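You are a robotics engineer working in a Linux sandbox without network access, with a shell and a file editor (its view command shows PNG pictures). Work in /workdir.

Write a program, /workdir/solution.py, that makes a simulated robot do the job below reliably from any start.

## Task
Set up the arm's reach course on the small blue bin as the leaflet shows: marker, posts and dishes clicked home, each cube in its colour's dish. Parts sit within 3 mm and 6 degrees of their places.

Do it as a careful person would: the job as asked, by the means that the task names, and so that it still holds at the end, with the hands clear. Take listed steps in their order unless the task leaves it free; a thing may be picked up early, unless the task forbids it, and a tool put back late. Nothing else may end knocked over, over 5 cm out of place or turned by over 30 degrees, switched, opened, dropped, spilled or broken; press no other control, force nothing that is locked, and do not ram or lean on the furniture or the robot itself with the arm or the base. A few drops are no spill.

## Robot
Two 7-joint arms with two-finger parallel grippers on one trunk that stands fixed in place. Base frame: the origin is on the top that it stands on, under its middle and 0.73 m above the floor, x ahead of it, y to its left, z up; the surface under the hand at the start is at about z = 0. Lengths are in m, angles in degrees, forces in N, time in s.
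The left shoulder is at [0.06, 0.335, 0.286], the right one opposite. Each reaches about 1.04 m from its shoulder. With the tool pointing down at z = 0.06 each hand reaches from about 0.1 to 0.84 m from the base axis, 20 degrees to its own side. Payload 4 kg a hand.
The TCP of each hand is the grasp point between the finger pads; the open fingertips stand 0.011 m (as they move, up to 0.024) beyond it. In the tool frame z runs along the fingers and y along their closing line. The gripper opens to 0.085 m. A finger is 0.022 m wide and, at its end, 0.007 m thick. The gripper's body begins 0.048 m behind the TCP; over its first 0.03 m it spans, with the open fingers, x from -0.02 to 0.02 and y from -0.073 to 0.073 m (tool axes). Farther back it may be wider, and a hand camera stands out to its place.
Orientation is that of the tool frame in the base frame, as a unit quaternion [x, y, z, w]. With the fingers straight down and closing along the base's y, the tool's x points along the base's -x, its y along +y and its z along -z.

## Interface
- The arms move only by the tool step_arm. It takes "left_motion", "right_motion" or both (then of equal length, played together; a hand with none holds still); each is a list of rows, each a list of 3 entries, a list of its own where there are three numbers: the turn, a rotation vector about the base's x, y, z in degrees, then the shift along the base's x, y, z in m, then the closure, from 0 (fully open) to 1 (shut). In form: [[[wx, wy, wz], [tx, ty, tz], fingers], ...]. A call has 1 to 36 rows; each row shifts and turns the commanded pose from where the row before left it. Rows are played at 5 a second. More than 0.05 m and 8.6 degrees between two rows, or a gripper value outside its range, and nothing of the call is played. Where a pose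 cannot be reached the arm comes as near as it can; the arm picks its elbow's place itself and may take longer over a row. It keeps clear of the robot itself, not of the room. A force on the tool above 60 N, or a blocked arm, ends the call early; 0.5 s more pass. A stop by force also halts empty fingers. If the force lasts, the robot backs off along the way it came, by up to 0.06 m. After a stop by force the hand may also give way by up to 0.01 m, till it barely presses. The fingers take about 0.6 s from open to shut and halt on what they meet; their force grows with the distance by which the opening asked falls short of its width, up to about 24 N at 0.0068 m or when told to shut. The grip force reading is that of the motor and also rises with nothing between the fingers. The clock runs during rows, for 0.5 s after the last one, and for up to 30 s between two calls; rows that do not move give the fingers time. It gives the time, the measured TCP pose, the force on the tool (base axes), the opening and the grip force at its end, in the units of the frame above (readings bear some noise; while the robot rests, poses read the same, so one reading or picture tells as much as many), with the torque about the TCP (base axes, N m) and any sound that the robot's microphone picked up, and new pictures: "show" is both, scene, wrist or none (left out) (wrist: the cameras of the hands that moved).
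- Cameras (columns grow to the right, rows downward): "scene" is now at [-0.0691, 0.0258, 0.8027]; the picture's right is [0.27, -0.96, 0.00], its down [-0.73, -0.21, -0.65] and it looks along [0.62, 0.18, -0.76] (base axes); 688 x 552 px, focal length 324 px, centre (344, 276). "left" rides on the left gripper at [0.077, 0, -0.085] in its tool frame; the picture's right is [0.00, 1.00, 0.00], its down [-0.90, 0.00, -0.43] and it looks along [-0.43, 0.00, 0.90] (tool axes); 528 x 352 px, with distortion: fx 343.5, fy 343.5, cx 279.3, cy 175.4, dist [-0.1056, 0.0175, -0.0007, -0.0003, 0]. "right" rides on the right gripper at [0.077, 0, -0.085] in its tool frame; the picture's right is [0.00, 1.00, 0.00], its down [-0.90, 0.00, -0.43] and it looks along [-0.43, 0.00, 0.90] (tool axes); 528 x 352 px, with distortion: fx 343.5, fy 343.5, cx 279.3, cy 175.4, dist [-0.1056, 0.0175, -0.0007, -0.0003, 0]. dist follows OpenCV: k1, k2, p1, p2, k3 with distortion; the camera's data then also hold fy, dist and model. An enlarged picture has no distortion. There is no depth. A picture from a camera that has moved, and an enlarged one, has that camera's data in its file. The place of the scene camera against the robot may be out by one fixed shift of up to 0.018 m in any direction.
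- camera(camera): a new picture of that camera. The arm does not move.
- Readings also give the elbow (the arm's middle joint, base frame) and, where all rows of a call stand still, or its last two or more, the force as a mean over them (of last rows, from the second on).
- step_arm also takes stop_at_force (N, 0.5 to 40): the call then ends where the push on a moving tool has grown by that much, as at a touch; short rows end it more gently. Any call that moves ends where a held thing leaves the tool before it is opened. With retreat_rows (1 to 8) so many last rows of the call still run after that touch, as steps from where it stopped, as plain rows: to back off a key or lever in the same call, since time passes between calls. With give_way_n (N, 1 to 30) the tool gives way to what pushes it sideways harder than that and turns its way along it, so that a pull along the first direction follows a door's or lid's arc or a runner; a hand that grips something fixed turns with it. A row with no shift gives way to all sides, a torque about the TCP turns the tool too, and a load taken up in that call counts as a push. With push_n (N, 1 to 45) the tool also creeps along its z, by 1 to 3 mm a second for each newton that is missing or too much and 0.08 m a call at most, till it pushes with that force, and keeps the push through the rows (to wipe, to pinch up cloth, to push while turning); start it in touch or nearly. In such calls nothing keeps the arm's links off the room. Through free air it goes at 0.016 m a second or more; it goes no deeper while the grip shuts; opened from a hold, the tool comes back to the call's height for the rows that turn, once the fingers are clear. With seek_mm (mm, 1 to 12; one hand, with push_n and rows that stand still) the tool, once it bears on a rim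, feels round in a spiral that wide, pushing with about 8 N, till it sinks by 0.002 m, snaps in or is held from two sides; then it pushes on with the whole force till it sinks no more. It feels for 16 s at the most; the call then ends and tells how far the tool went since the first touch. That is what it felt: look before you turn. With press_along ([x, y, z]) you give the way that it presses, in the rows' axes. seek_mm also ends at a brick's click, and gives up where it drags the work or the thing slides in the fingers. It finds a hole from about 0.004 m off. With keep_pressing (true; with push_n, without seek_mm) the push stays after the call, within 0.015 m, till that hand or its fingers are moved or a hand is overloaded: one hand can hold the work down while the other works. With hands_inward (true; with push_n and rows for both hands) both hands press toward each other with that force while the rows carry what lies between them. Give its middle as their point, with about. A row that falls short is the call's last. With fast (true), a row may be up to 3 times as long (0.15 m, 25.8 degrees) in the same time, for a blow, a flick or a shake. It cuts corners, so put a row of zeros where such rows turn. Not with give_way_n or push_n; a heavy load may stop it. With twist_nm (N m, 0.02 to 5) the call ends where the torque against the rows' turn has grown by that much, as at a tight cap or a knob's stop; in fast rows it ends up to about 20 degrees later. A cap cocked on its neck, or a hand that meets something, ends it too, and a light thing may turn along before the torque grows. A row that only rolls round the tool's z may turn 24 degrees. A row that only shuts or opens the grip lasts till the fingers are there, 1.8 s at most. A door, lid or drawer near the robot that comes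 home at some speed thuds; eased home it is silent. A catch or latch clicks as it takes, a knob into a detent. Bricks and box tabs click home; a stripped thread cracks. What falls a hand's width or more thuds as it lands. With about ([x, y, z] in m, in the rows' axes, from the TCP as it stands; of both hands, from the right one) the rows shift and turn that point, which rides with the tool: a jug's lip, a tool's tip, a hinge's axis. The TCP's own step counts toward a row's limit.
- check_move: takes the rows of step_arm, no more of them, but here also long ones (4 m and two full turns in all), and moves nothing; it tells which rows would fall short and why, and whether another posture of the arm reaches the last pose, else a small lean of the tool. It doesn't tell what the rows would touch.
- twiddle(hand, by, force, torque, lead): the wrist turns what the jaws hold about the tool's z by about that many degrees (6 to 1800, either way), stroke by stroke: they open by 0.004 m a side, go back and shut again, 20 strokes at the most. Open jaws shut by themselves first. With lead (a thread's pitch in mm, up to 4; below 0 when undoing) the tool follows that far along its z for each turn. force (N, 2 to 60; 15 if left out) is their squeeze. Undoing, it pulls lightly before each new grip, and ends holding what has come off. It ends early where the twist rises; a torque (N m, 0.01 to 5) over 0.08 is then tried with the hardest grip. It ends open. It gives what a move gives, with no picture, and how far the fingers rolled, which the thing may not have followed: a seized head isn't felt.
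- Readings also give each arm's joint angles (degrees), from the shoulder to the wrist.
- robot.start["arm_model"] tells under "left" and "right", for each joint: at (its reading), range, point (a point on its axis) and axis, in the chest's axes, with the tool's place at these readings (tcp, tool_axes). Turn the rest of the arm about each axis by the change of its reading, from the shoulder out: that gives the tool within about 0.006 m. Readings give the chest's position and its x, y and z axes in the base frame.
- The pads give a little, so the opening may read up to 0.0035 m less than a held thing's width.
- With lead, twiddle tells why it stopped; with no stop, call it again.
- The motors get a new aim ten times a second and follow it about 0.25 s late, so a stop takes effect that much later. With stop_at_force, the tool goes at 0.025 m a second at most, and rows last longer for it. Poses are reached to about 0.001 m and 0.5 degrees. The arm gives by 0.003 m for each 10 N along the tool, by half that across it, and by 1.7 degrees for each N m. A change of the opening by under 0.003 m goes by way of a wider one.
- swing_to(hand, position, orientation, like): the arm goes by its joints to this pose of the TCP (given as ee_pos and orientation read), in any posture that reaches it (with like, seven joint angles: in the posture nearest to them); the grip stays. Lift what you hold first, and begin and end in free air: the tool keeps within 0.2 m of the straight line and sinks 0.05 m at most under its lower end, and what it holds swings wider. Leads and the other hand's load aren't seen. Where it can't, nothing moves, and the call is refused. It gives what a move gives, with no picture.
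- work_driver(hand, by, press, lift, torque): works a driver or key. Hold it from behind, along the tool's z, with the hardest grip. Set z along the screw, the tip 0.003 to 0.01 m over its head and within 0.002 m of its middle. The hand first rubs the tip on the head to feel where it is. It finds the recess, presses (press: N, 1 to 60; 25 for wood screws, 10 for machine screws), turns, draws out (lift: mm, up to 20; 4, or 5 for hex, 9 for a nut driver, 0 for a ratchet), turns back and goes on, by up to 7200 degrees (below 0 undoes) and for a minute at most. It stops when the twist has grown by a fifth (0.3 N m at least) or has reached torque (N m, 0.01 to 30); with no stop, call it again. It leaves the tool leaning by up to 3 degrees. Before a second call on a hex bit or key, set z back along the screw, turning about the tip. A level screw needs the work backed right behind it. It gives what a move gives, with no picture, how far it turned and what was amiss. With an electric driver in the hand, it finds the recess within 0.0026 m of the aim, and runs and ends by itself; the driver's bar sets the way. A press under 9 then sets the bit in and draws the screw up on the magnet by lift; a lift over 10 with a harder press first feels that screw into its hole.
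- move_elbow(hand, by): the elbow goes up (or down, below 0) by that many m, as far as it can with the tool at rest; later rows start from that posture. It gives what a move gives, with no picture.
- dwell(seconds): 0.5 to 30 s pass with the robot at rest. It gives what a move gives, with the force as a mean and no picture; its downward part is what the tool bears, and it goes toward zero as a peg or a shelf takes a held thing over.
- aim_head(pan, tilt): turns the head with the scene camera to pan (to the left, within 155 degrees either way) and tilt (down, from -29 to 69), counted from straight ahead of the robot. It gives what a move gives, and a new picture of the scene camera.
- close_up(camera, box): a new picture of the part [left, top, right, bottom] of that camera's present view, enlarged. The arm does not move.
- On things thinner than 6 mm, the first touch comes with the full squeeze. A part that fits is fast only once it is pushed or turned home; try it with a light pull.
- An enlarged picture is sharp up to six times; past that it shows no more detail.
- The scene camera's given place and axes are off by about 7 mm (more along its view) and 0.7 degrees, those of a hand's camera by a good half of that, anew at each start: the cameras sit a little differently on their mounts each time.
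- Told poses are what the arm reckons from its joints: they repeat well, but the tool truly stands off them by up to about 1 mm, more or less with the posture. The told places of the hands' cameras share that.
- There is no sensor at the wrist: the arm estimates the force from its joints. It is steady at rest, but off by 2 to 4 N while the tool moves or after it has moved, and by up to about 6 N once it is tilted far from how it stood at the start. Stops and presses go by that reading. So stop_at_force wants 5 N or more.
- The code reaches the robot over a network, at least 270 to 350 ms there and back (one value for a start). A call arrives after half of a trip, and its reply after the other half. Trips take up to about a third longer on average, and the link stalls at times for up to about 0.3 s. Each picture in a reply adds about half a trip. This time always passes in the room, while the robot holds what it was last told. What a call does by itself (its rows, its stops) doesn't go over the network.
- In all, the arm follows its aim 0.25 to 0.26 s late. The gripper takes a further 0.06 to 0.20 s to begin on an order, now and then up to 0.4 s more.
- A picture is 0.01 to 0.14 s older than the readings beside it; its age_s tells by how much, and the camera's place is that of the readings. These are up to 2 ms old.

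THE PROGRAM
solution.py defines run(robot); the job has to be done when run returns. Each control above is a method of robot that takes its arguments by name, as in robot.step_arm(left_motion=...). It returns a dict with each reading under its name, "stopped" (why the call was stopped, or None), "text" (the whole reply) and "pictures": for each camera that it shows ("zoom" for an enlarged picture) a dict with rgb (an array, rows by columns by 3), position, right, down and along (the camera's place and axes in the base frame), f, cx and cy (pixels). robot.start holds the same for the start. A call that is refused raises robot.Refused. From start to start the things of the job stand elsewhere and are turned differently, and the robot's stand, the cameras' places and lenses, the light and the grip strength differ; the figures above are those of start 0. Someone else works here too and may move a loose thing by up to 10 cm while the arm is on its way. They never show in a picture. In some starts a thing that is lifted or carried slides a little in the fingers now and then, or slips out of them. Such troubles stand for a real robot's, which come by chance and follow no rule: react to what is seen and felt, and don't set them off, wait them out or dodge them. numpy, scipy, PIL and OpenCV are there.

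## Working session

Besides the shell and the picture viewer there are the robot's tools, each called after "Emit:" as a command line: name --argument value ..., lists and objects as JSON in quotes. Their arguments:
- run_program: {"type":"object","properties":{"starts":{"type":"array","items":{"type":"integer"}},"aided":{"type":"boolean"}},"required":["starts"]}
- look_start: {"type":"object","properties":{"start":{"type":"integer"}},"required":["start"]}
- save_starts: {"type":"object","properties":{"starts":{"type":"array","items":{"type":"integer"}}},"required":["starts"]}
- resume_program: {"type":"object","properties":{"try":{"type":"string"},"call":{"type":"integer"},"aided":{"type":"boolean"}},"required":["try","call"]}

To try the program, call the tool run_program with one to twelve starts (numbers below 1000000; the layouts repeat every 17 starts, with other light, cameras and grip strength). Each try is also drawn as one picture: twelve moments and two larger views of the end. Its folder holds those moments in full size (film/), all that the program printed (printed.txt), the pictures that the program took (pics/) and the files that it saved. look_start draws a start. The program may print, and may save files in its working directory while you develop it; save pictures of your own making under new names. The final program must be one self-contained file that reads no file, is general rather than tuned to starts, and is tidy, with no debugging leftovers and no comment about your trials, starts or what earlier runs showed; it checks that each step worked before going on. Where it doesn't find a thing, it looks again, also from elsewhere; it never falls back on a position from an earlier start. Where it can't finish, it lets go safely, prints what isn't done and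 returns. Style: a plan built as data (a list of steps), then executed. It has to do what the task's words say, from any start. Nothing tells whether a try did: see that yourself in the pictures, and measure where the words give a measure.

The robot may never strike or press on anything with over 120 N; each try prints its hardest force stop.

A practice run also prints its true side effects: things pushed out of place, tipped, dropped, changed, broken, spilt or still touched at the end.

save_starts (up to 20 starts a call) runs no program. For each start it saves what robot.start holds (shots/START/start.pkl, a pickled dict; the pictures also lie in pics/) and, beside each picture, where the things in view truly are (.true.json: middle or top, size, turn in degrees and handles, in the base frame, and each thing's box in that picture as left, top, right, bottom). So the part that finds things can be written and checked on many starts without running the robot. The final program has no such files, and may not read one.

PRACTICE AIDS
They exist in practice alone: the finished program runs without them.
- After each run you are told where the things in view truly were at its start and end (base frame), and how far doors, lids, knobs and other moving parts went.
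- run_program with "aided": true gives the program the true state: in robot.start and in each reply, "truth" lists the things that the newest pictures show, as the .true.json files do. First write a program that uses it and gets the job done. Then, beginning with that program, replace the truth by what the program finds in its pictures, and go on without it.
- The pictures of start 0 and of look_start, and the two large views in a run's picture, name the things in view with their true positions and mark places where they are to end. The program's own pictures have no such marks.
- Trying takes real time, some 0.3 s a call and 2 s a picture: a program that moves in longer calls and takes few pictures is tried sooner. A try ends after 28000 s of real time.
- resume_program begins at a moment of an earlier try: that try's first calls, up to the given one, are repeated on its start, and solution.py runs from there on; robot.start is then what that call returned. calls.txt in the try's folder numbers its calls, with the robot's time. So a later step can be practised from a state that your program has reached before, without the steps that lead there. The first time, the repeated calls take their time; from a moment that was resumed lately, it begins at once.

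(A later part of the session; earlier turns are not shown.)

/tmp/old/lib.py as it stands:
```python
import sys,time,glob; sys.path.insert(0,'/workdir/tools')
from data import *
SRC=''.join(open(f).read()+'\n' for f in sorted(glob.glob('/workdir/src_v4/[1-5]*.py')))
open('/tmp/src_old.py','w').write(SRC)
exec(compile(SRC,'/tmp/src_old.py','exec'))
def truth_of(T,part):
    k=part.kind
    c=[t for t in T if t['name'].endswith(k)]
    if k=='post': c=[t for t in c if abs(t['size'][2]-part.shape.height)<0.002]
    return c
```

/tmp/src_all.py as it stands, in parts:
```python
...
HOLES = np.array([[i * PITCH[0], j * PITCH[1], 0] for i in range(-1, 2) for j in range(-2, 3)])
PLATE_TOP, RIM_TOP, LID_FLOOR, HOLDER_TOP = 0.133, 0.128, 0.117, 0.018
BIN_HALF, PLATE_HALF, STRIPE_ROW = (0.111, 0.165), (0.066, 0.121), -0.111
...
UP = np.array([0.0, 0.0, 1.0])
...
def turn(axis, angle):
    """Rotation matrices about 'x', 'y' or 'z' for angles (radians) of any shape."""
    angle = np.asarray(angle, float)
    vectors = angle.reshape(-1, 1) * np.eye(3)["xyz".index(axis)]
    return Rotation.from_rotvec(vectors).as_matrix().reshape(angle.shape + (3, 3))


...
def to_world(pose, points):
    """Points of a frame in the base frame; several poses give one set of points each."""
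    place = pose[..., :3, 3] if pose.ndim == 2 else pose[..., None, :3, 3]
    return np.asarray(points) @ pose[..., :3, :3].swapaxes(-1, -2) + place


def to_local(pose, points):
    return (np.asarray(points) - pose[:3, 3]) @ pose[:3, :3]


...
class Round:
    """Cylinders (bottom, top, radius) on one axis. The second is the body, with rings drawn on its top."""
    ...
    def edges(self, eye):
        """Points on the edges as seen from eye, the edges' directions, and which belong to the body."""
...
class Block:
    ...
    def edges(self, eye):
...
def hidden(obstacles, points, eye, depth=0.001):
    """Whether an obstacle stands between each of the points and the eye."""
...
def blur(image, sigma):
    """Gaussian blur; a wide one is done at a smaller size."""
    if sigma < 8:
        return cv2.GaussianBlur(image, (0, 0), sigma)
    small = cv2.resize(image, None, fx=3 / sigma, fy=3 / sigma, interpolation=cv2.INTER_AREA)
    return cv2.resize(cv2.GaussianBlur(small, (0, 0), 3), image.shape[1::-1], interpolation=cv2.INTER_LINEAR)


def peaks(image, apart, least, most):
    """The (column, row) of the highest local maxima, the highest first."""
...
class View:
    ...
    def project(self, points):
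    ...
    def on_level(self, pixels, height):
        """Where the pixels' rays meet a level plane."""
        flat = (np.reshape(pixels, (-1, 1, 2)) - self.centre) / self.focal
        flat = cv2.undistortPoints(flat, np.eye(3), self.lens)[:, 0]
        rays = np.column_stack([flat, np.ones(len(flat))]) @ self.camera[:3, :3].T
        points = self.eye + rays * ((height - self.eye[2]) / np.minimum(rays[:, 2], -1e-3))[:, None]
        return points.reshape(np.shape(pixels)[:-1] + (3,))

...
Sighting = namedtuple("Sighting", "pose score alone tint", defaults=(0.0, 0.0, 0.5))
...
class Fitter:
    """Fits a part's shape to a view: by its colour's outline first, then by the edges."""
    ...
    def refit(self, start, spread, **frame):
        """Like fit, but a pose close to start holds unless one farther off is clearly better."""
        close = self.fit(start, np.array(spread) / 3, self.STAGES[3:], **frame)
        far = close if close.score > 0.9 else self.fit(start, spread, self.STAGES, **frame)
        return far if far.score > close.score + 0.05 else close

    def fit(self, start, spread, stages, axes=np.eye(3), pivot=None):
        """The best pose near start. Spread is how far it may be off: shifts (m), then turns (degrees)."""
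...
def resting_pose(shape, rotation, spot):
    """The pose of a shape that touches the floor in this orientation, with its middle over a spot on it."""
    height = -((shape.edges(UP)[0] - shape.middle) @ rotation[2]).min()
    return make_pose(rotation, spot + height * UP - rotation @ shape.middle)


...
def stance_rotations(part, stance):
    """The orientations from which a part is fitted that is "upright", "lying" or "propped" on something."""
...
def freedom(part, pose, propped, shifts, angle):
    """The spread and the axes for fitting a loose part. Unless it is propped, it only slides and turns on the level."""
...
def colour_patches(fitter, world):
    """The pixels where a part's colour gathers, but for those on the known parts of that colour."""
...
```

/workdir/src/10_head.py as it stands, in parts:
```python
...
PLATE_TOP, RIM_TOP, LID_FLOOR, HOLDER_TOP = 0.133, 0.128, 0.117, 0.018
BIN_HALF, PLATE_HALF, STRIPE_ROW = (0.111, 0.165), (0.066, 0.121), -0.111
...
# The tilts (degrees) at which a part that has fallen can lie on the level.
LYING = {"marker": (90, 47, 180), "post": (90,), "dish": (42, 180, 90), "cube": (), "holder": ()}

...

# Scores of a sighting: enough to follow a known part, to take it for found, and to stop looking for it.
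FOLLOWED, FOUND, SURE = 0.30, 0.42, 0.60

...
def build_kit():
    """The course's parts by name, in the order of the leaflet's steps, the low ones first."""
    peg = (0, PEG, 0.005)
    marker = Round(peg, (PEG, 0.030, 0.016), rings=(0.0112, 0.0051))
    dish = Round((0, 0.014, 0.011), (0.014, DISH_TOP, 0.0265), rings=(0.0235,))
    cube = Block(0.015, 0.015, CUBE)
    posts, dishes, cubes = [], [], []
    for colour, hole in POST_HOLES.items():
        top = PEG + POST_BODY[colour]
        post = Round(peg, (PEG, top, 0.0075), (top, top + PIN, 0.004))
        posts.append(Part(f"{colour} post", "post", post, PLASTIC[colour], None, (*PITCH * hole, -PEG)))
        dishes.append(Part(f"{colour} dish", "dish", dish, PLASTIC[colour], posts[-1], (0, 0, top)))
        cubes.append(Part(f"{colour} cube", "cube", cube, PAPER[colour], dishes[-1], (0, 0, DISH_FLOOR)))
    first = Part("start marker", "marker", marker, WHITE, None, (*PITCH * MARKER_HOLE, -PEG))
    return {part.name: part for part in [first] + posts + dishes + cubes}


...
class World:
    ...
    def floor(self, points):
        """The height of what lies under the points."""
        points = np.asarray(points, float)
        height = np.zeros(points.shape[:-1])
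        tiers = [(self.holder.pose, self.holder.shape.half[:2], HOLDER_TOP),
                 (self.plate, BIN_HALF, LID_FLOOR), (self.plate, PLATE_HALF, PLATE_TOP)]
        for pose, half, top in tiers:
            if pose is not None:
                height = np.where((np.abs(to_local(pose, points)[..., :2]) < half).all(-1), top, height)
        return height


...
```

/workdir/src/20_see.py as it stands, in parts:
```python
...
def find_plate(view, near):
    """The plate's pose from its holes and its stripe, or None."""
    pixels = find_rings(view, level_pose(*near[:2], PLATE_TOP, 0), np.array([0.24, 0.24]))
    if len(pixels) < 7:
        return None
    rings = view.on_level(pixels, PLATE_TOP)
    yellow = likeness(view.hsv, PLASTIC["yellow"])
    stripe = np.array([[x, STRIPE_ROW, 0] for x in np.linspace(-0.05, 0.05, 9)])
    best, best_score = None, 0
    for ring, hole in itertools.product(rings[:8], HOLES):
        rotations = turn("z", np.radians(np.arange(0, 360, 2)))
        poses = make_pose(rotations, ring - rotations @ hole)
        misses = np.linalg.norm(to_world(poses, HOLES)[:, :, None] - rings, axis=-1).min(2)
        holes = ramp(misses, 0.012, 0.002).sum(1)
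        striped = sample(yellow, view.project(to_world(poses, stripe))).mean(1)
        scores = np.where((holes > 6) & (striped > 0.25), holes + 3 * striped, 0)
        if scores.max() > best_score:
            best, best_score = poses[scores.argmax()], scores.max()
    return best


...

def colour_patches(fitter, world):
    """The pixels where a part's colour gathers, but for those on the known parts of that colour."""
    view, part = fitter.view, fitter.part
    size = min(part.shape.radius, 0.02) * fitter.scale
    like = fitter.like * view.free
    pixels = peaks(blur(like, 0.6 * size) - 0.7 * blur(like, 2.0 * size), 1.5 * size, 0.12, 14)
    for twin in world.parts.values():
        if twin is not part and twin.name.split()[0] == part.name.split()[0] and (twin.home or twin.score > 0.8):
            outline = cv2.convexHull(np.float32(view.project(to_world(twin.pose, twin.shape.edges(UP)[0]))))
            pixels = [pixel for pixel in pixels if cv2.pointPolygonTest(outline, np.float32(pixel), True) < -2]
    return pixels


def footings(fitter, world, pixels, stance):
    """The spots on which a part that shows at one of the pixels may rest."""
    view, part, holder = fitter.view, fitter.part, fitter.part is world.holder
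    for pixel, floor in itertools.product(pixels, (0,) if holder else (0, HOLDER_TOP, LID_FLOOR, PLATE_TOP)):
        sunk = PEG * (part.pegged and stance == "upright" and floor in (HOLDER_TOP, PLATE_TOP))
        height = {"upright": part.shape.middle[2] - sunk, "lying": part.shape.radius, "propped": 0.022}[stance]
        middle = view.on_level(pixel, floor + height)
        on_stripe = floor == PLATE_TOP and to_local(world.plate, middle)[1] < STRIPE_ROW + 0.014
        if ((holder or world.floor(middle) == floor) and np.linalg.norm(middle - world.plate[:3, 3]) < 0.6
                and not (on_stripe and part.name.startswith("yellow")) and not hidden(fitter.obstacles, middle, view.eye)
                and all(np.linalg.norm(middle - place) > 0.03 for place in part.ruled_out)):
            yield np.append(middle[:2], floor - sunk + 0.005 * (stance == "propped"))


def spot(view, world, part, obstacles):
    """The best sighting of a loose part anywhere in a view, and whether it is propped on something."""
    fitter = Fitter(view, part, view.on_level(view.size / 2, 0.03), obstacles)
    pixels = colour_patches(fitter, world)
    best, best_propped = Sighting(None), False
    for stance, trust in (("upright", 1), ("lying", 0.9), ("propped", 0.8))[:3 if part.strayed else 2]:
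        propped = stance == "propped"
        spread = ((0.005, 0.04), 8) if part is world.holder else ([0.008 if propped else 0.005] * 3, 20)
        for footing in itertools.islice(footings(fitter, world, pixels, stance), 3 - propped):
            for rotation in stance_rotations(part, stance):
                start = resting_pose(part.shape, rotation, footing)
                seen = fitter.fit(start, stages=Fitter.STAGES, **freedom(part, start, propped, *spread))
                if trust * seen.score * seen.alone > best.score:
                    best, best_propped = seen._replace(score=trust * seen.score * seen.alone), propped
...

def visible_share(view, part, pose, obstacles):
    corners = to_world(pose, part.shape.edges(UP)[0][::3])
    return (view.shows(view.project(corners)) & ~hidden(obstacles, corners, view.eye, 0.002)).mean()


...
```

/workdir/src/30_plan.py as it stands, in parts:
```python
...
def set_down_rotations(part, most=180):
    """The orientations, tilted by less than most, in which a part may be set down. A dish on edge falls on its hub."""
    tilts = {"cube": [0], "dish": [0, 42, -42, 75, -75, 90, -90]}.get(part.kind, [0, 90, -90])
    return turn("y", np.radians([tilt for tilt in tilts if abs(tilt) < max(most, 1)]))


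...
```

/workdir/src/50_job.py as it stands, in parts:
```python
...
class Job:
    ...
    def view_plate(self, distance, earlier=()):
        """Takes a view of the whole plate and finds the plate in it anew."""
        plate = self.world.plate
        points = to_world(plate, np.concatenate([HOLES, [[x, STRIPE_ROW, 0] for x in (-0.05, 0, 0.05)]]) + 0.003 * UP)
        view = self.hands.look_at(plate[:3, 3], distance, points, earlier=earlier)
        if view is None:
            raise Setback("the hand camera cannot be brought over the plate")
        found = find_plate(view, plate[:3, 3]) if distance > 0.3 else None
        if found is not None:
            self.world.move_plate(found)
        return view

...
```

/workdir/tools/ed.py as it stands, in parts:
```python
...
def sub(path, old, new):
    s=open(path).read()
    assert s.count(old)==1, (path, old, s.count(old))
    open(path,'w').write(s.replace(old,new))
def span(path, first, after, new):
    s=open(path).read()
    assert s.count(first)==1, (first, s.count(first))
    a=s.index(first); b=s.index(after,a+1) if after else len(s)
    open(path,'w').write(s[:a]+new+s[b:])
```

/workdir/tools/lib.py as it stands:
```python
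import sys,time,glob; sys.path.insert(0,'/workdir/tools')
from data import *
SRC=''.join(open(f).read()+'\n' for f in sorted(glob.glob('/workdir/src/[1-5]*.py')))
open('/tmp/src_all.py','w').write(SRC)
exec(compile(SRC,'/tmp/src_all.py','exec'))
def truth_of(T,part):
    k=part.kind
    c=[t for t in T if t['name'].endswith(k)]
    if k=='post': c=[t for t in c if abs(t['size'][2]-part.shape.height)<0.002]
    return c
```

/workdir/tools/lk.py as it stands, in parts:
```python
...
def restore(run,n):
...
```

```bash
cd /workdir && export OMP_NUM_THREADS=1; python3 - <<'E'
import sys; sys.path.insert(0,'/workdir/tools')
from lk import *
for r in (0.011,0.012,0.0125,0.013,0.0135,0.014):
  for h in (0.013,0.014,0.015):
    out=[]
    for n in (63,64,65,66,67,68):
        J,d=restore('015_start36',n); W=J.world; p=W.parts['orange dish']
        p.shape=Round((0,h,r),(h,DISH_TOP,0.0265),rings=(0.0235,))
        t=[t for t in truth_of(d['truth'],p) if t['tilt']>170][0]
        st=resting_pose(p.shape,turn('y',np.pi),np.array(t['centre'][:2]+[0]))
        s=Fitter(d['view'],p,st[:3,3]).refit(st,**freedom(p,st,False,[0.004]*3,6)); out.append(s.score)
    print(r,h,np.round(out,2))
J,d=restore('015_start39',66); W=J.world
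for run,n,name in (('015_start39',66,'green post'),('015_start39',126,'green post'),('015_start39',120,'yellow post'),('015_start43',100,'pink post')):
    J,d=restore(run,n); W=J.world; p=W.parts[name]
    print(name,p.pose is not None and (to_local(W.plate,to_world(p.pose,[[0,0,0],[0,0,p.shape.height]]))*1000).round(),'holder',(to_local(W.plate,to_world(W.holder.pose,[[0,-.14,0],[0,.14,0]]))*1000).round(),[(to_local(W.plate,t['centre'])*1000).round() for t in truth_of(d['truth'],p)])
E
grep -n "look\|pink" runs/015_start43/log.txt | awk '$2>520 && $2<565' | head -20; cat tools/t_drop.py; cat tools/t_why.py
```

```text
0.011 0.013 [0.59 0.58 0.53 0.37 0.39 0.52]
0.011 0.014 [0.57 0.57 0.68 0.6  0.61 0.63]
0.011 0.015 [0.6  0.58 0.68 0.67 0.69 0.8 ]
0.012 0.013 [0.78 0.73 0.6  0.59 0.53 0.56]
0.012 0.014 [0.78 0.68 0.72 0.75 0.84 0.68]
0.012 0.015 [0.84 0.66 0.72 0.88 0.85 0.84]
0.0125 0.013 [0.87 0.87 0.74 0.72 0.69 0.7 ]
0.0125 0.014 [0.87 0.87 0.91 0.98 0.91 0.82]
0.0125 0.015 [0.92 0.91 0.91 0.99 0.97 0.97]
0.013 0.013 [0.88 0.9  0.78 0.7  0.67 0.69]
0.013 0.014 [0.86 0.91 0.93 0.9  0.84 0.82]
0.013 0.015 [0.89 0.92 0.93 0.99 0.97 0.97]
0.0135 0.013 [0.8  0.76 0.73 0.68 0.66 0.67]
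0.0135 0.014 [0.86 0.83 0.91 0.88 0.84 0.81]
0.0135 0.015 [0.89 0.86 0.9  0.96 0.95 0.95]
0.014 0.013 [0.69 0.61 0.57 0.57 0.52 0.56]
0.014 0.014 [0.69 0.56 0.68 0.73 0.73 0.66]
0.014 0.015 [0.72 0.57 0.65 0.84 0.81 0.82]
green post False holder [[-191.  -36. -133.]
 [-160.  243. -133.]] [array([-112.,   22., -125.])]
green post False holder [[-192.  -38. -133.]
 [-161.  241. -133.]] [array([-112.,   21., -125.])]
yellow post [[ -38.  -83.   39.]
 [ -46. -112.   -2.]] holder [[-190.  -35. -133.]
 [-157.  243. -133.]] [array([ -91., -150., -125.])]
pink post [[-117.    3.  -73.]
 [-129.   35. -158.]] holder [[-187.  -88. -133.]
 [-173.  191. -133.]] [array([-112.,   -2., -125.])]
153: 520.4   look056 #215
155: 523.3 !! DROP pink post thud None
156: 528.1    LOST pink post score0.98
157: 528.1 !! SETBACK the pink post slipped out of the fingers
158: 534.5   look057 #222
159: 534.5    LOST pink post score0.82
162: 534.5    LOST pink dish score0.85
163: 534.5 !! SETBACK the pink post cannot be reached
164: 540.9   look058 #224
165: 540.9    LOST pink post score0.71
167: 540.9    LOST pink dish score0.61
168: 540.9 !! SETBACK the pink post cannot be reached
169: 550.4   look059 #226
170: 550.4    LOST pink post score0.74
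172: 550.4    LOST pink dish score0.58
173: 550.4 !! SETBACK the pink post cannot be reached
174: 560.0   look060 #228
175: 560.0    LOST pink post score0.75
177: 560.0    LOST pink dish score0.57
178: 560.0 !! SETBACK the pink post cannot be reached
"""random dropped poses -> can the planner get the part home?"""
import sys; sys.path.insert(0,'/workdir/tools')
from t_why import *
rng=np.random.default_rng(int(sys.argv[1]))
for name,tilt in eval(sys.argv[2]):
  out=[]
  for trial in range(int(sys.argv[3])):
    s=int(rng.integers(17)); J,k=setup(s); W=J.world; H=J.hands
    W.table_spots += [*to_world(W.plate, [(x * 0.08, y * 0.14, 0) for x in (-1, 1) for y in (-1, 1)]), *(arm.shoulder for arm in H.arms)]
    p=W.parts[name]
    if p.pose is None: continue
    for q in W.parts.values():
        if q is p: break
        q.pose=W.goal(q); q.home=True
    a,b=p.middle,W.goal(p)[:3,3]
    for _ in range(500):
        c=a+(b-a)*rng.random()+rng.normal(0,0.04,3); c[2]=W.floor(c)
        pose=resting_pose(p.shape,turn('z',rng.random()*6.28)@turn('y',np.radians(tilt)),c)
        if gap(W.things(without=p),to_world(pose,p.shape.edges(UP)[0])).min()>-0.0005: break
    seq=[]; p.pose=pose; p.score=.9; n=0; t0=time.time()
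    try:
        while n<4:
            m=J.choose_move(p)
            if m.place is None: break
            n+=1; q=m.place@m.grip; seq.append('%s a%.0f t%.0f>%.0f %.0f>%.0f c%.1f'%(m.arm.side[0],np.degrees(np.arctan2(m.grip[0,2],-m.grip[2,2])),180-tilt_of(m.pick),180-tilt_of(m.place),tilt_of(p.pose),tilt_of(q),m.cost))
            if p.kind=='dish' and tilt_of(q)>45:
                ax=unit(np.cross(UP,q[:3,2])); R=Rotation.from_rotvec(-ax*np.radians(tilt_of(q)-42)).as_matrix()@q[:3,:3]
                q=resting_pose(p.shape,R,to_world(q,p.shape.middle)*(1,1,0))
            p.pose=q
        r=str(n)
    except Setback as e: r='X%d'%n
    if len(sys.argv)>4: print('   ',s,c.round(2),r,' | '.join(seq),'%.0fs'%(time.time()-t0),flush=True)
    out.append(r+{0:'',PLATE_TOP:'p',LID_FLOOR:'l',HOLDER_TOP:'h'}[c[2]]+('(%d:%.0fmm)'%(s,1000*(gap(W.things(without=p),to_world(pose,p.shape.middle)))) if r[0] in 'X4' else ''))
  print(name,tilt,' '.join(out),flush=True)
import sys; sys.path.insert(0,'/workdir/tools')
from lib import *
class R: Refused=KeyError
def setup(s,upto=None):
    d=pickle.load(open(f'/workdir/shots/{s}/start.pkl','rb')); r=R(); r.start=d
    J=Job(r); W=J.world; H=J.hands; A=layout(s); W.stay_high=False
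    g=lambda n:[t for t in A if n in t['name']]
    pl=g('peg plate')[0]; W.plate=level_pose(*pl['centre'][:2],PLATE_TOP,np.radians(pl['yaw']))
    if g('leaflet'): t=g('leaflet')[0]; W.leaflet=level_pose(*t['centre'][:2],0,np.radians(t['yaw']))@make_pose(place=(0,-0.0965,0))
    elif s==3: W.leaflet=level_pose(-0.11,0.10,0,np.radians(90))
    else: W.leaflet=W.plate@make_pose(place=(0,0.30,-PLATE_TOP))
    if g('holder'): t=g('holder')[0]; W.holder.pose=level_pose(*t['centre'][:2],0,np.radians(t['yaw']))
    pool={k:g('target '+k) for k in('dish','cube')}
    for p in W.parts.values():
        c=(pool[p.kind] and [pool[p.kind].pop()]) if p.kind in pool else truth_of(A,p)
        if not c: continue
        t=c[0]; Rm=turn('z',np.radians(t['yaw']))@turn('y',np.radians(t['tilt']))
        p.pose=make_pose(Rm,np.array(t['centre'])-Rm@[0,0,p.shape.height/2]); p.score=1; W.table_spots.append(p.middle)
    for a in H.arms: H.state={**H.state,a.side+'_joint angles':np.degrees(a.inverse(a.parking[None])[0][0])}
    H.arm.calibrated=True; H.select(H.arm)
    for p in W.parts.values():
        if p.name==upto: break
        if upto: p.pose=W.goal(p); p.home=True
    return J,bool(g('leaflet'))
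if __name__=='__main__':
  ims=[]
  for s,n in [(3,'yellow cube'),(3,'orange cube'),(8,'orange dish'),(10,'start marker'),(13,'green cube'),(14,'orange cube'),(16,'start marker'),(16,'pink cube'),(1,'start marker')]:
    J,k=setup(s,n); W=J.world; p=W.parts[n]
    x,y=np.meshgrid(np.arange(-.2,.2,.001),np.arange(.2,-.2,-.001)); im=np.zeros(x.shape+(3,),np.uint8)
    for z in np.arange(0.005,0.3,0.01):
        pts=np.stack([x+p.middle[0],y+p.middle[1],0*x+z],-1)[::2,::2]
        m=cv2.resize(np.uint8(gap(W.obstacles()[1:],pts)<0),None,fx=2,fy=2,interpolation=0)>0
        im[m[:len(im),:len(im)]]=(90+z*550,120,255-z*800)
    picks=J.picks(p,p.pose,SQUARE_STYLES)
    print(s,n,p.middle.round(3),'leaflet known',k,'picks',[(q.arm.side[0],round(np.degrees(np.arctan2(q.grip[0,2],-q.grip[2,2]))),round(q.cost,1)) for q in picks[:6]])
    cv2.putText(im,f'{s} {n}',(5,15),0,0.5,(255,255,255)); ims.append(im[:400,:400])
  ims.append(ims[0]*0)
  cv2.imwrite('view/a.png',np.vstack([np.hstack(ims[:5]),np.hstack(ims[5:10])]))
```

```bash
cd /workdir && cp -r src src_v5 && cat tools/ed.py && python3 - <<'E'
import sys; sys.path.insert(0,'tools')
from ed import *
# ---- head
sub(H,'Round((0, 0.014, 0.011), (0.014, DISH_TOP, 0.0265), rings=(0.0235,))','Round((0, 0.015, 0.013), (0.015, DISH_TOP, 0.0265), rings=(0.0235,))')
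sub(H,'"dish": (42, 180, 90)','"dish": (47, 180, 90)')
sub(H,'''# Scores of a sighting: enough to follow a known part, to take it for found, and to stop looking for it.
FOLLOWED, FOUND, SURE = 0.30, 0.42, 0.60''','''# Scores of a sighting: enough to follow a known part, to take it for found, to stop looking for it,
# and to be certain of the way up in which it rests.
FOLLOWED, FOUND, SURE, CERTAIN = 0.30, 0.42, 0.60, 0.78''')
sub(H,'''        """The height of what lies under the points."""''','''        """The height of what lies under the points. Those that are low enough may be under the bin's rim."""''')
sub(H,'''                height = np.where((np.abs(to_local(pose, points)[..., :2]) < half).all(-1), top, height)''',
'''                over = (np.abs(to_local(pose, points)[..., :2]) < half).all(-1) & (points[..., 2] > top - 0.02)
                height = np.where(over, top, height)''')
sub(H,'''BIN_HALF, PLATE_HALF, STRIPE_ROW = (0.111, 0.165), (0.066, 0.121), -0.111''','''STRIPE = np.array([[x, y, 0] for x in np.linspace(-0.066, 0.066, 11) for y in (-0.121, -0.111, -0.101)])
BIN_HALF, PLATE_HALF = (0.111, 0.165), (0.066, 0.121)''')
# ---- see
sub(S,'''    stripe = np.array([[x, STRIPE_ROW, 0] for x in np.linspace(-0.05, 0.05, 9)])
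''','')
sub(S,'view.project(to_world(poses, stripe))','view.project(to_world(poses, STRIPE[4:-4:3]))')
span(S,'def colour_patches','def visible_share','''def colour_patches(fitter, world):
    """The pixels where a part's colour gathers, but for those on the known things of that colour."""
    view, part, colour = fitter.view, fitter.part, fitter.part.name.split()[0]
    size = min(part.shape.radius, 0.02) * fitter.scale
    like = fitter.like * view.free
    pixels = peaks(blur(like, 0.6 * size) - 0.7 * blur(like, 2.0 * size), 1.5 * size, 0.12, 14)
    twins = [to_world(twin.pose, twin.shape.edges(UP)[0]) for twin in world.parts.values()
             if twin is not part and twin.name.startswith(colour) and (twin.home or twin.score > CERTAIN)]
    for twin in twins + [to_world(world.plate, STRIPE)] * (colour == "yellow"):
        outline = cv2.convexHull(np.float32(view.project(twin)))
        pixels = [pixel for pixel in pixels if cv2.pointPolygonTest(outline, np.float32(pixel), True) < -2]
    return pixels


def footings(fitter, world, pixels, stance):
    """The spots on which a part that shows at one of the pixels may rest."""
    view, part, holder = fitter.view, fitter.part, fitter.part is world.holder
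    for pixel, floor in itertools.product(pixels, (0,) if holder else (0, HOLDER_TOP, LID_FLOOR, PLATE_TOP)):
        sunk = PEG * (part.pegged and stance == "upright" and floor in (HOLDER_TOP, PLATE_TOP))
        height = {"upright": part.shape.middle[2] - sunk, "lying": part.shape.radius, "propped": 0.022}[stance]
        middle = view.on_level(pixel, floor + height)
        if ((holder or world.floor(middle) == floor) and np.linalg.norm(middle - world.plate[:3, 3]) < 0.6
                and not hidden(fitter.obstacles, middle, view.eye, 0.006)
                and all(np.linalg.norm(middle - place) > 0.03 for place in part.ruled_out)):
            yield np.append(middle[:2], floor - sunk + 0.005 * (stance == "propped"))


def spot(view, world, part, obstacles):
    """The best sighting of a loose part anywhere in a view, and whether it is propped on something."""
    fitter = Fitter(view, part, view.on_level(view.size / 2, 0.03), obstacles)
    pixels = colour_patches(fitter, world)
    best, best_propped = Sighting(None), False
    for stance, trust, tries in (("upright", 1, 5), ("lying", 0.9, 4), ("propped", 0.75, 2 * part.strayed)):
        propped = stance == "propped"
        spread = ((0.005, 0.04), 8) if part is world.holder else ([0.008 if propped else 0.005] * 3, 20)
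        for footing in itertools.islice(footings(fitter, world, pixels, stance), tries):
            if best.score > trust * CERTAIN:
                break
            for rotation in stance_rotations(part, stance):
                start = resting_pose(part.shape, rotation, footing)
                seen = fitter.fit(start, stages=Fitter.STAGES, **freedom(part, start, propped, *spread))
                if trust * seen.score * seen.alone > best.score:
                    best, best_propped = seen._replace(score=trust * seen.score * seen.alone), propped
    return best, best_propped


''')
sub(P,'[0, 42, -42, 75, -75, 90, -90]','[0, 47, -47, 75, -75, 90, -90]')
sub(J,'''to_world(plate, np.concatenate([HOLES, [[x, STRIPE_ROW, 0] for x in (-0.05, 0, 0.05)]]) + 0.003 * UP)''','''to_world(plate, np.concatenate([HOLES, STRIPE[4::12]]) + 0.003 * UP)''')
E
grep -n "STRIPE" src/*.py tools/*.py | cut -c1-160
```

```text
H,S,P,M,J,D=[f'/workdir/src/{n}.py' for n in('10_head','20_see','30_plan','40_move','50_job','90_dev')]
def sub(path, old, new):
    s=open(path).read()
    assert s.count(old)==1, (path, old, s.count(old))
    open(path,'w').write(s.replace(old,new))
def span(path, first, after, new):
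    s=open(path).read()
    assert s.count(first)==1, (first, s.count(first))
    a=s.index(first); b=s.index(after,a+1) if after else len(s)
    open(path,'w').write(s[:a]+new+s[b:])
src/10_head.py:29:STRIPE = np.array([[x, y, 0] for x in np.linspace(-0.066, 0.066, 11) for y in (-0.121, -0.111, -0.101)])
src/20_see.py:148:        striped = sample(yellow, view.project(to_world(poses, STRIPE[4:-4:3]))).mean(1)
src/20_see.py:419:    for twin in twins + [to_world(world.plate, STRIPE)] * (colour == "yellow"):
src/50_job.py:87:        points = to_world(plate, np.concatenate([HOLES, STRIPE[4::12]]) + 0.003 * UP)
```

```bash
cd /workdir; wc src/*; cat src/10_head.py
```

```text
   378   2267  17767 src/10_head.py
   492   3325  27783 src/20_see.py
   403   2915  23251 src/30_plan.py
   146    684   6898 src/40_move.py
   546   2965  27178 src/50_job.py
   147    971   8215 src/90_dev.py
  2112  13127 111092 total
"""Sets up the reach course on the small blue bin.

The job is a list of steps (build_plan) that Job carries out. Every part is found by fitting its shape
to the hand camera's pictures, and is checked after the grip, over its place and after the release.
Poses are 4 x 4 matrices in the base frame; a part's own frame has its origin in the middle of its
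lower end and z along its axis. Lengths are in m.
"""
import itertools
from collections import namedtuple

import cv2
import numpy as np
from scipy.optimize import least_squares
from scipy.sparse.csgraph import dijkstra
from scipy.spatial import Delaunay
from scipy.spatial.distance import cdist
from scipy.spatial.transform import Rotation

# The leaflet's course: (column, row) of each hole, counted from the plate's middle by a reader who has
# the yellow stripe nearest. Columns grow to the right, rows away from the stripe.
MARKER_HOLE = (1, -2)
POST_HOLES = {"yellow": (-1, -1), "green": (1, 0), "orange": (-1, 1), "pink": (0, 2)}
TOLERANCE, TURN_TOLERANCE = 0.003, 6

# The kit's measures.
PITCH = np.array([0.045, 0.046])
HOLES = np.array([[i * PITCH[0], j * PITCH[1], 0] for i in range(-1, 2) for j in range(-2, 3)])
PLATE_TOP, RIM_TOP, LID_FLOOR, HOLDER_TOP = 0.133, 0.128, 0.117, 0.018
STRIPE = np.array([[x, y, 0] for x in np.linspace(-0.066, 0.066, 11) for y in (-0.121, -0.111, -0.101)])
BIN_HALF, PLATE_HALF = (0.111, 0.165), (0.066, 0.121)
PEG, PIN, DISH_FLOOR, DISH_TOP, CUBE = 0.012, 0.010, 0.018, 0.024, 0.031
POST_BODY = {"yellow": 0.028, "green": 0.042, "orange": 0.056, "pink": 0.070}
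LEAFLET_HALF, LEAFLET_DEPTH, LEAFLET_TOP, LEAFLET_LEAN = 0.21, 0.195, 0.268, np.radians(27)

# Colours: hue and its tolerance (degrees), and the saturations at which a pixel begins to count,
# counts in full, and is too strong to count.
Colour = namedtuple("Colour", "hue tolerance faint full strong")
PLASTIC = {"yellow": Colour(50, 15, 0.25, 0.50, 2), "green": Colour(135, 32, 0.18, 0.38, 2),
           "orange": Colour(23, 14, 0.42, 0.60, 2), "pink": Colour(325, 30, 0.15, 0.32, 2)}
PAPER = {"yellow": Colour(49, 22, 0.10, 0.24, 0.68), "green": Colour(130, 40, 0.06, 0.15, 0.52),
         "orange": Colour(25, 16, 0.12, 0.26, 0.68), "pink": Colour(330, 32, 0.08, 0.20, 2)}
WOOD, BLUE, WHITE = Colour(30, 16, 0.12, 0.24, 0.58), Colour(203, 20, 0.35, 0.55, 2), None

# The hand, in the tool frame.
FULL_OPENING, FINGER_HALF = 0.0853, 0.011
CAMERA_PLACE = np.array([0.077, 0, -0.085])
CAMERA_AXES = np.array([[0, 1, 0], [-0.9025, 0, -0.4307], [-0.4307, 0, 0.9025]]).T
TOOL_DOWN = np.diag([-1.0, 1.0, -1.0])
UP = np.array([0.0, 0.0, 1.0])
RANDOM = np.random.default_rng(0)

# The way to and from a part, how far the fingers open to let it go, and the tool's greatest lean (degrees).
LIFT, BACK, LET_GO, STEEPEST = 0.025, 0.075, 0.011, 70

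# Square grips: how much wider than the part the fingers open, and how much higher than usual they take it.
# Rough grips, which only serve to fetch a part out of a corner, open by more.
Style = namedtuple("Style", "spare higher")
STYLES = (Style(0.016, 0), Style(0.009, 0.004))
ROUGH_SPARES = (0.012, 0.022, 0.032, 0.070)

# The tilts (degrees) at which a part that has fallen can lie on the level.
LYING = {"marker": (90, 47, 180), "post": (90,), "dish": (47, 180, 90), "cube": (), "holder": ()}

# Forces (N) that feel for a seat, that find a peg's hole, that click a part home and that overcome a stiff catch.
FEEL, PROBE, CLICK, STIFF = 6, 11, 17, 27

# Where a part is tried around its aim while it meets the rim of its seat: a honeycomb, from the middle outward.
NUDGES = sorted((0.0015 * np.array([i + j / 2, 0.866 * j]) for i in range(-2, 3) for j in range(-2, 3) if abs(i + j) <= 2),
                key=lambda nudge: np.hypot(nudge[0], 1.1 * nudge[1]))

# Scores of a sighting: enough to follow a known part, to take it for found, to stop looking for it,
# and to be certain of the way up in which it rests.
FOLLOWED, FOUND, SURE, CERTAIN = 0.30, 0.42, 0.60, 0.78


class Setback(Exception):
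    """An attempt that did not work out and may be tried again."""


# ---------------------------------------------------------------- geometry

def unit(vector):
    vector = np.asarray(vector, float)
    return vector / np.maximum(np.linalg.norm(vector, axis=-1, keepdims=True), 1e-12)


def wrap(angle):
    return (angle + np.pi) % (2 * np.pi) - np.pi


def ramp(value, low, high):
    return np.clip((value - low) / (high - low), 0, 1)


def make_pose(rotation=np.eye(3), place=(0, 0, 0)):
    rotation, place = np.asarray(rotation, float), np.asarray(place, float)
    pose = np.zeros(np.broadcast_shapes(rotation.shape[:-2], place.shape[:-1]) + (4, 4))
    pose[..., :3, :3], pose[..., :3, 3], pose[..., 3, 3] = rotation, place, 1
    return pose


def turn(axis, angle):
    """Rotation matrices about 'x', 'y' or 'z' for angles (radians) of any shape."""
    angle = np.asarray(angle, float)
    vectors = angle.reshape(-1, 1) * np.eye(3)["xyz".index(axis)]
    return Rotation.from_rotvec(vectors).as_matrix().reshape(angle.shape + (3, 3))


def level_pose(x, y, z, yaw):
    return make_pose(turn("z", yaw), np.stack(np.broadcast_arrays(x, y, z), -1))


def yaw_of(pose):
    return np.arctan2(pose[..., 1, 0], pose[..., 0, 0])


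def tilt_of(pose):
    return np.degrees(np.arccos(np.clip(pose[..., 2, 2], -1, 1)))


def shifted(pose, by):
    return make_pose(pose[..., :3, :3], pose[..., :3, 3] + by)


def to_world(pose, points):
    """Points of a frame in the base frame; several poses give one set of points each."""
    place = pose[..., :3, 3] if pose.ndim == 2 else pose[..., None, :3, 3]
    return np.asarray(points) @ pose[..., :3, :3].swapaxes(-1, -2) + place


def to_local(pose, points):
    return (np.asarray(points) - pose[:3, 3]) @ pose[:3, :3]


def beyond(*excesses):
    """The signed distance from a shape, given how far points lie past its faces in square directions."""
    return np.sqrt(sum(np.maximum(excess, 0) ** 2 for excess in excesses)) + np.minimum(np.maximum.reduce(excesses), 0)


class Round:
    """Cylinders (bottom, top, radius) on one axis. The second is the body, with rings drawn on its top."""

    def __init__(self, *cylinders, rings=()):
        self.cylinders, self.rings = cylinders, rings
        self.low, self.high, self.radius = cylinders[min(1, len(cylinders) - 1)]
        self.middle = np.array([0, 0, (self.low + self.high) / 2])
        self.height = cylinders[-1][1]
        self.spins = np.radians(np.arange(0, 360, 15))

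    def distance(self, points):
        radial = np.hypot(points[..., 0], points[..., 1])
        return np.minimum.reduce([beyond(radial - radius, np.abs(points[..., 2] - (low + high) / 2) - (high - low) / 2)
                                  for low, high, radius in self.cylinders])

    def edges(self, eye):
        """Points on the edges as seen from eye, the edges' directions, and which belong to the body."""
        found = []
        circles = [(z, radius, index == 1) for index, (low, high, radius) in enumerate(self.cylinders)
                   for z in (low, high) if index == 1 or z in (0, self.height)]
        for z, radius, body in circles + [(self.high, radius, True) for radius in self.rings]:
            for angle in np.linspace(0, 2 * np.pi, int(10 + 1300 * radius), endpoint=False):
                cos, sin = np.cos(angle), np.sin(angle)
                found.append((radius * cos, radius * sin, z, -sin, cos, 0, body))
        for index, (low, high, radius) in enumerate(self.cylinders):
            if np.hypot(*eye[:2]) > radius:
                half = np.arccos(radius / np.hypot(*eye[:2]))
                for angle in np.arctan2(eye[1], eye[0]) + np.array([-half, half]):
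                    found += [(radius * np.cos(angle), radius * np.sin(angle), z, 0, 0, 1, index == 1)
                              for z in np.arange(low + 0.0015, high - 0.001, 0.0025)]
        found = np.array(found)
        return found[:, :3], found[:, 3:6], found[:, 6] > 0


class Block:
    """A box that stands on its origin."""

    def __init__(self, half_x, half_y, height):
        self.half = np.array([half_x, half_y, height / 2])
        self.low, self.high, self.radius, self.height = 0.0, height, half_x, height
        self.middle = np.array([0, 0, height / 2])
        self.spins = np.radians(np.arange(0, 360, 90))

    def distance(self, points):
        return beyond(*(np.abs(points[..., k] - self.middle[k]) - self.half[k] for k in range(3)))

    def edges(self, eye):
        points, directions = [], []
        for axis in range(3):
            for signs in itertools.product((-1, 1), repeat=2):
                for along in np.linspace(-0.75, 0.75, int(5 + 120 * self.half[axis])):
                    points.append(np.insert(np.array(signs, float), axis, along) * self.half + self.middle)
                    directions.append(np.eye(3)[axis])
        return np.array(points), np.array(directions), np.ones(len(points), bool)


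class Balls:
    def __init__(self, centres, radii):
        self.centres, self.radii = centres, radii

    def distance(self, points):
        return (cdist(points.reshape(-1, 3), self.centres) - self.radii).min(1).reshape(points.shape[:-1])


class Tub:
    """The bin: rounded, narrower below, with a rim round its lid and a latch at each end."""

    @staticmethod
    def distance(points):
        x, y, z = np.abs(points[..., 0]), np.abs(points[..., 1]), points[..., 2]
        outside = beyond(x - BIN_HALF[0] + 0.035, y - BIN_HALF[1] + 0.035) - 0.035
        return np.minimum.reduce([beyond(outside + 0.004 + 0.014 * ramp(z, 0.1, 0), z - LID_FLOOR),
                                  beyond(np.abs(outside + 0.01) - 0.01, np.abs(z - RIM_TOP + 0.012) - 0.012),
                                  beyond(x - 0.04, y - BIN_HALF[1] - 0.012, np.abs(z - 0.105) - 0.012)])


class Easel:
    """The leaflet on its stand: x along its lower edge, y from that edge to the back."""

    @staticmethod
    def distance(points):
        x, y, z = np.moveaxis(points, -1, 0)
        face = z * np.sin(LEAFLET_LEAN) - y * np.cos(LEAFLET_LEAN)
        return np.maximum.reduce([face, np.abs(x) - LEAFLET_HALF, y - LEAFLET_DEPTH, z - LEAFLET_TOP])

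    @staticmethod
    def on_sheet(spots):
        across, up = np.moveaxis(np.asarray(spots, float), -1, 0)
        return np.stack([across, up * np.sin(LEAFLET_LEAN), up * np.cos(LEAFLET_LEAN)], -1)


class Part:
    """A thing on the table. A part of the course also knows what carries it, and where."""

    def __init__(self, name, kind, shape, colour, base=None, seat=(0, 0, 0)):
        self.name, self.kind, self.shape, self.colour = name, kind, shape, colour
        self.base, self.seat = base, np.array(seat, float)
        self.width = CUBE if kind == "cube" else 2 * shape.radius
        self.pegged = kind in ("marker", "post")
        self.entry = {"dish": PIN, "cube": DISH_TOP - DISH_FLOOR}.get(kind, PEG)
        self.pose = None
        self.score = 0.0
        self.last_place = None
        self.ruled_out = []
        self.failed_picks = []
        self.propped = False
        self.seated = False
        self.home = False

    @property
    def middle(self):
        return to_world(self.pose, self.shape.middle)

    @property
    def strayed(self):
        """Whether the part has ever been lost, so that it may lie any way up."""
        return self.last_place is not None

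    def overlaps(self, other):
        return self.shape.distance(to_local(self.pose, other.middle)) < 0.5 * other.shape.radius

    def lose(self, last_pose, still_in_the_way=False):
        """Notes that the part has to be looked for. Its last pose may stay as something to keep clear of."""
        self.last_place = to_world(last_pose, self.shape.middle)
        self.pose = last_pose if still_in_the_way else None
        self.score, self.seated, self.home = 0.0, False, False


def build_kit():
    """The course's parts by name, in the order of the leaflet's steps, the low ones first."""
    peg = (0, PEG, 0.005)
    marker = Round(peg, (PEG, 0.030, 0.016), rings=(0.0112, 0.0051))
    dish = Round((0, 0.015, 0.013), (0.015, DISH_TOP, 0.0265), rings=(0.0235,))
    cube = Block(0.015, 0.015, CUBE)
    posts, dishes, cubes = [], [], []
    for colour, hole in POST_HOLES.items():
        top = PEG + POST_BODY[colour]
        post = Round(peg, (PEG, top, 0.0075), (top, top + PIN, 0.004))
        posts.append(Part(f"{colour} post", "post", post, PLASTIC[colour], None, (*PITCH * hole, -PEG)))
        dishes.append(Part(f"{colour} dish", "dish", dish, PLASTIC[colour], posts[-1], (0, 0, top)))
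        cubes.append(Part(f"{colour} cube", "cube", cube, PAPER[colour], dishes[-1], (0, 0, DISH_FLOOR)))
    first = Part("start marker", "marker", marker, WHITE, None, (*PITCH * MARKER_HOLE, -PEG))
    return {part.name: part for part in [first] + posts + dishes + cubes}


# Margin is the least gap that the hand keeps; the fingertips may come that near a floor without cost.
Obstacle = namedtuple("Obstacle", "shape pose margin floor")
TABLE = Obstacle(Block(3, 3, 0.5), make_pose(place=(0, 0, -0.5)), 0.001, True)
LOW_AIR = Obstacle(Block(3, 3, 0.555), make_pose(place=(0, 0, -0.5)), 0, False)
UNSEEN = Obstacle(Block(3, 3, 0.5 + LEAFLET_TOP), make_pose(place=(0, 0, -0.5)), 0, False)
STAND = [Obstacle(Block(0.095, 0.035, 0.125), make_pose(place=(-0.03, 0, 0)), 0.005, False),
         Obstacle(Block(0.055, 0.055, 0.07), np.eye(4), 0.003, False),
         Obstacle(Block(0.03, 0.018, 0.68), make_pose(turn("y", -0.19), (0, 0, 0.1)), 0.010, False),
         Obstacle(Block(0.09, 0.09, 0.22), make_pose(place=(-0.10, 0, 0.70)), 0.015, False)]


class World:
    """What is known of the room."""

    def __init__(self, parts):
        self.parts = parts
        self.plate = None
        self.leaflet = None
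        self.holder = Part("post holder", "holder", Block(0.024, 0.140, HOLDER_TOP), WOOD)
        self.arm_bases = []
        self.idle_arm = None
        self.stay_high = True
        self.table_spots = []

    def move_plate(self, pose):
        """Takes a new pose of the plate; what sits on it goes along."""
        for part in self.parts.values():
            if part.seated:
                part.pose = pose @ np.linalg.inv(self.plate) @ part.pose
        self.plate = pose

    def goal(self, part):
        """The part's place as the leaflet has it."""
        return (self.plate if part.base is None else self.goal(part.base)) @ make_pose(place=part.seat)

    def landing(self, part):
        """The part's place on what carries it, as that stands now."""
        base = self.plate if part.base is None else part.base.pose
        return make_pose(self.plate[:3, :3], to_world(base, part.seat))

    def offset(self, part):
        """How far the part is from its place: the shift of its middle, and its turn in degrees."""
        error = np.linalg.inv(self.goal(part)) @ part.pose
        twist = abs(np.degrees(wrap(4 * yaw_of(error))) / 4) * (part.kind == "cube")
        return np.linalg.norm(to_world(error, part.shape.middle) - part.shape.middle), np.hypot(tilt_of(error), twist)

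    def fixtures(self, without=None):
        """The obstacles that stay where they are: the robot's stand, the bin, the leaflet and the course so far."""
        found = STAND + self.arm_bases
        if self.leaflet is not None:
            found.append(Obstacle(Easel, self.leaflet, 0.008, False))
        if self.plate is not None:
            foot = shifted(self.plate, -UP * self.plate[2, 3])
            found.append(Obstacle(Block(*PLATE_HALF, self.plate[2, 3]), foot, 0.001, True))
            found.append(Obstacle(Tub, foot, 0.001, False))
        for part in [self.holder] + [part for part in self.parts.values() if part.home]:
            if part.pose is not None and part is not without:
                carries = part is self.holder or (without is not None and part is without.base)
                found.append(Obstacle(part.shape, part.pose, 0.001 if carries else 0.002, carries))
        return found

    def things(self, without=None):
        """The fixtures and the loose parts."""
        return self.fixtures(without) + [Obstacle(part.shape, part.pose, 0.002, False) for part in self.parts.values()
                                         if part.pose is not None and not part.home and part is not without]

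    def obstacles(self, without=None):
        """All that the working arm has to keep clear of."""
        return [UNSEEN if self.stay_high else TABLE, self.idle_arm] + self.things(without)

    def floor(self, points):
        """The height of what lies under the points. Those that are low enough may be under the bin's rim."""
        points = np.asarray(points, float)
        height = np.zeros(points.shape[:-1])
        tiers = [(self.holder.pose, self.holder.shape.half[:2], HOLDER_TOP),
                 (self.plate, BIN_HALF, LID_FLOOR), (self.plate, PLATE_HALF, PLATE_TOP)]
        for pose, half, top in tiers:
            if pose is not None:
                over = (np.abs(to_local(pose, points)[..., :2]) < half).all(-1) & (points[..., 2] > top - 0.02)
                height = np.where(over, top, height)
        return height


def gap(obstacles, points):
    return np.minimum.reduce([item.shape.distance(to_local(item.pose, points)) for item in obstacles])


def hidden(obstacles, points, eye, depth=0.001):
    """Whether an obstacle stands between each of the points and the eye."""
    steps = np.concatenate([np.arange(0.0005, 0.03, 0.004), np.arange(0.03, 0.35, 0.009)])
    steps = np.minimum(steps, np.linalg.norm(eye - points, axis=-1)[..., None])
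    lines = points[..., None, :] + steps[..., None] * unit(eye - points)[..., None, :]
    return (gap(obstacles, lines) < -depth).any(-1)
```

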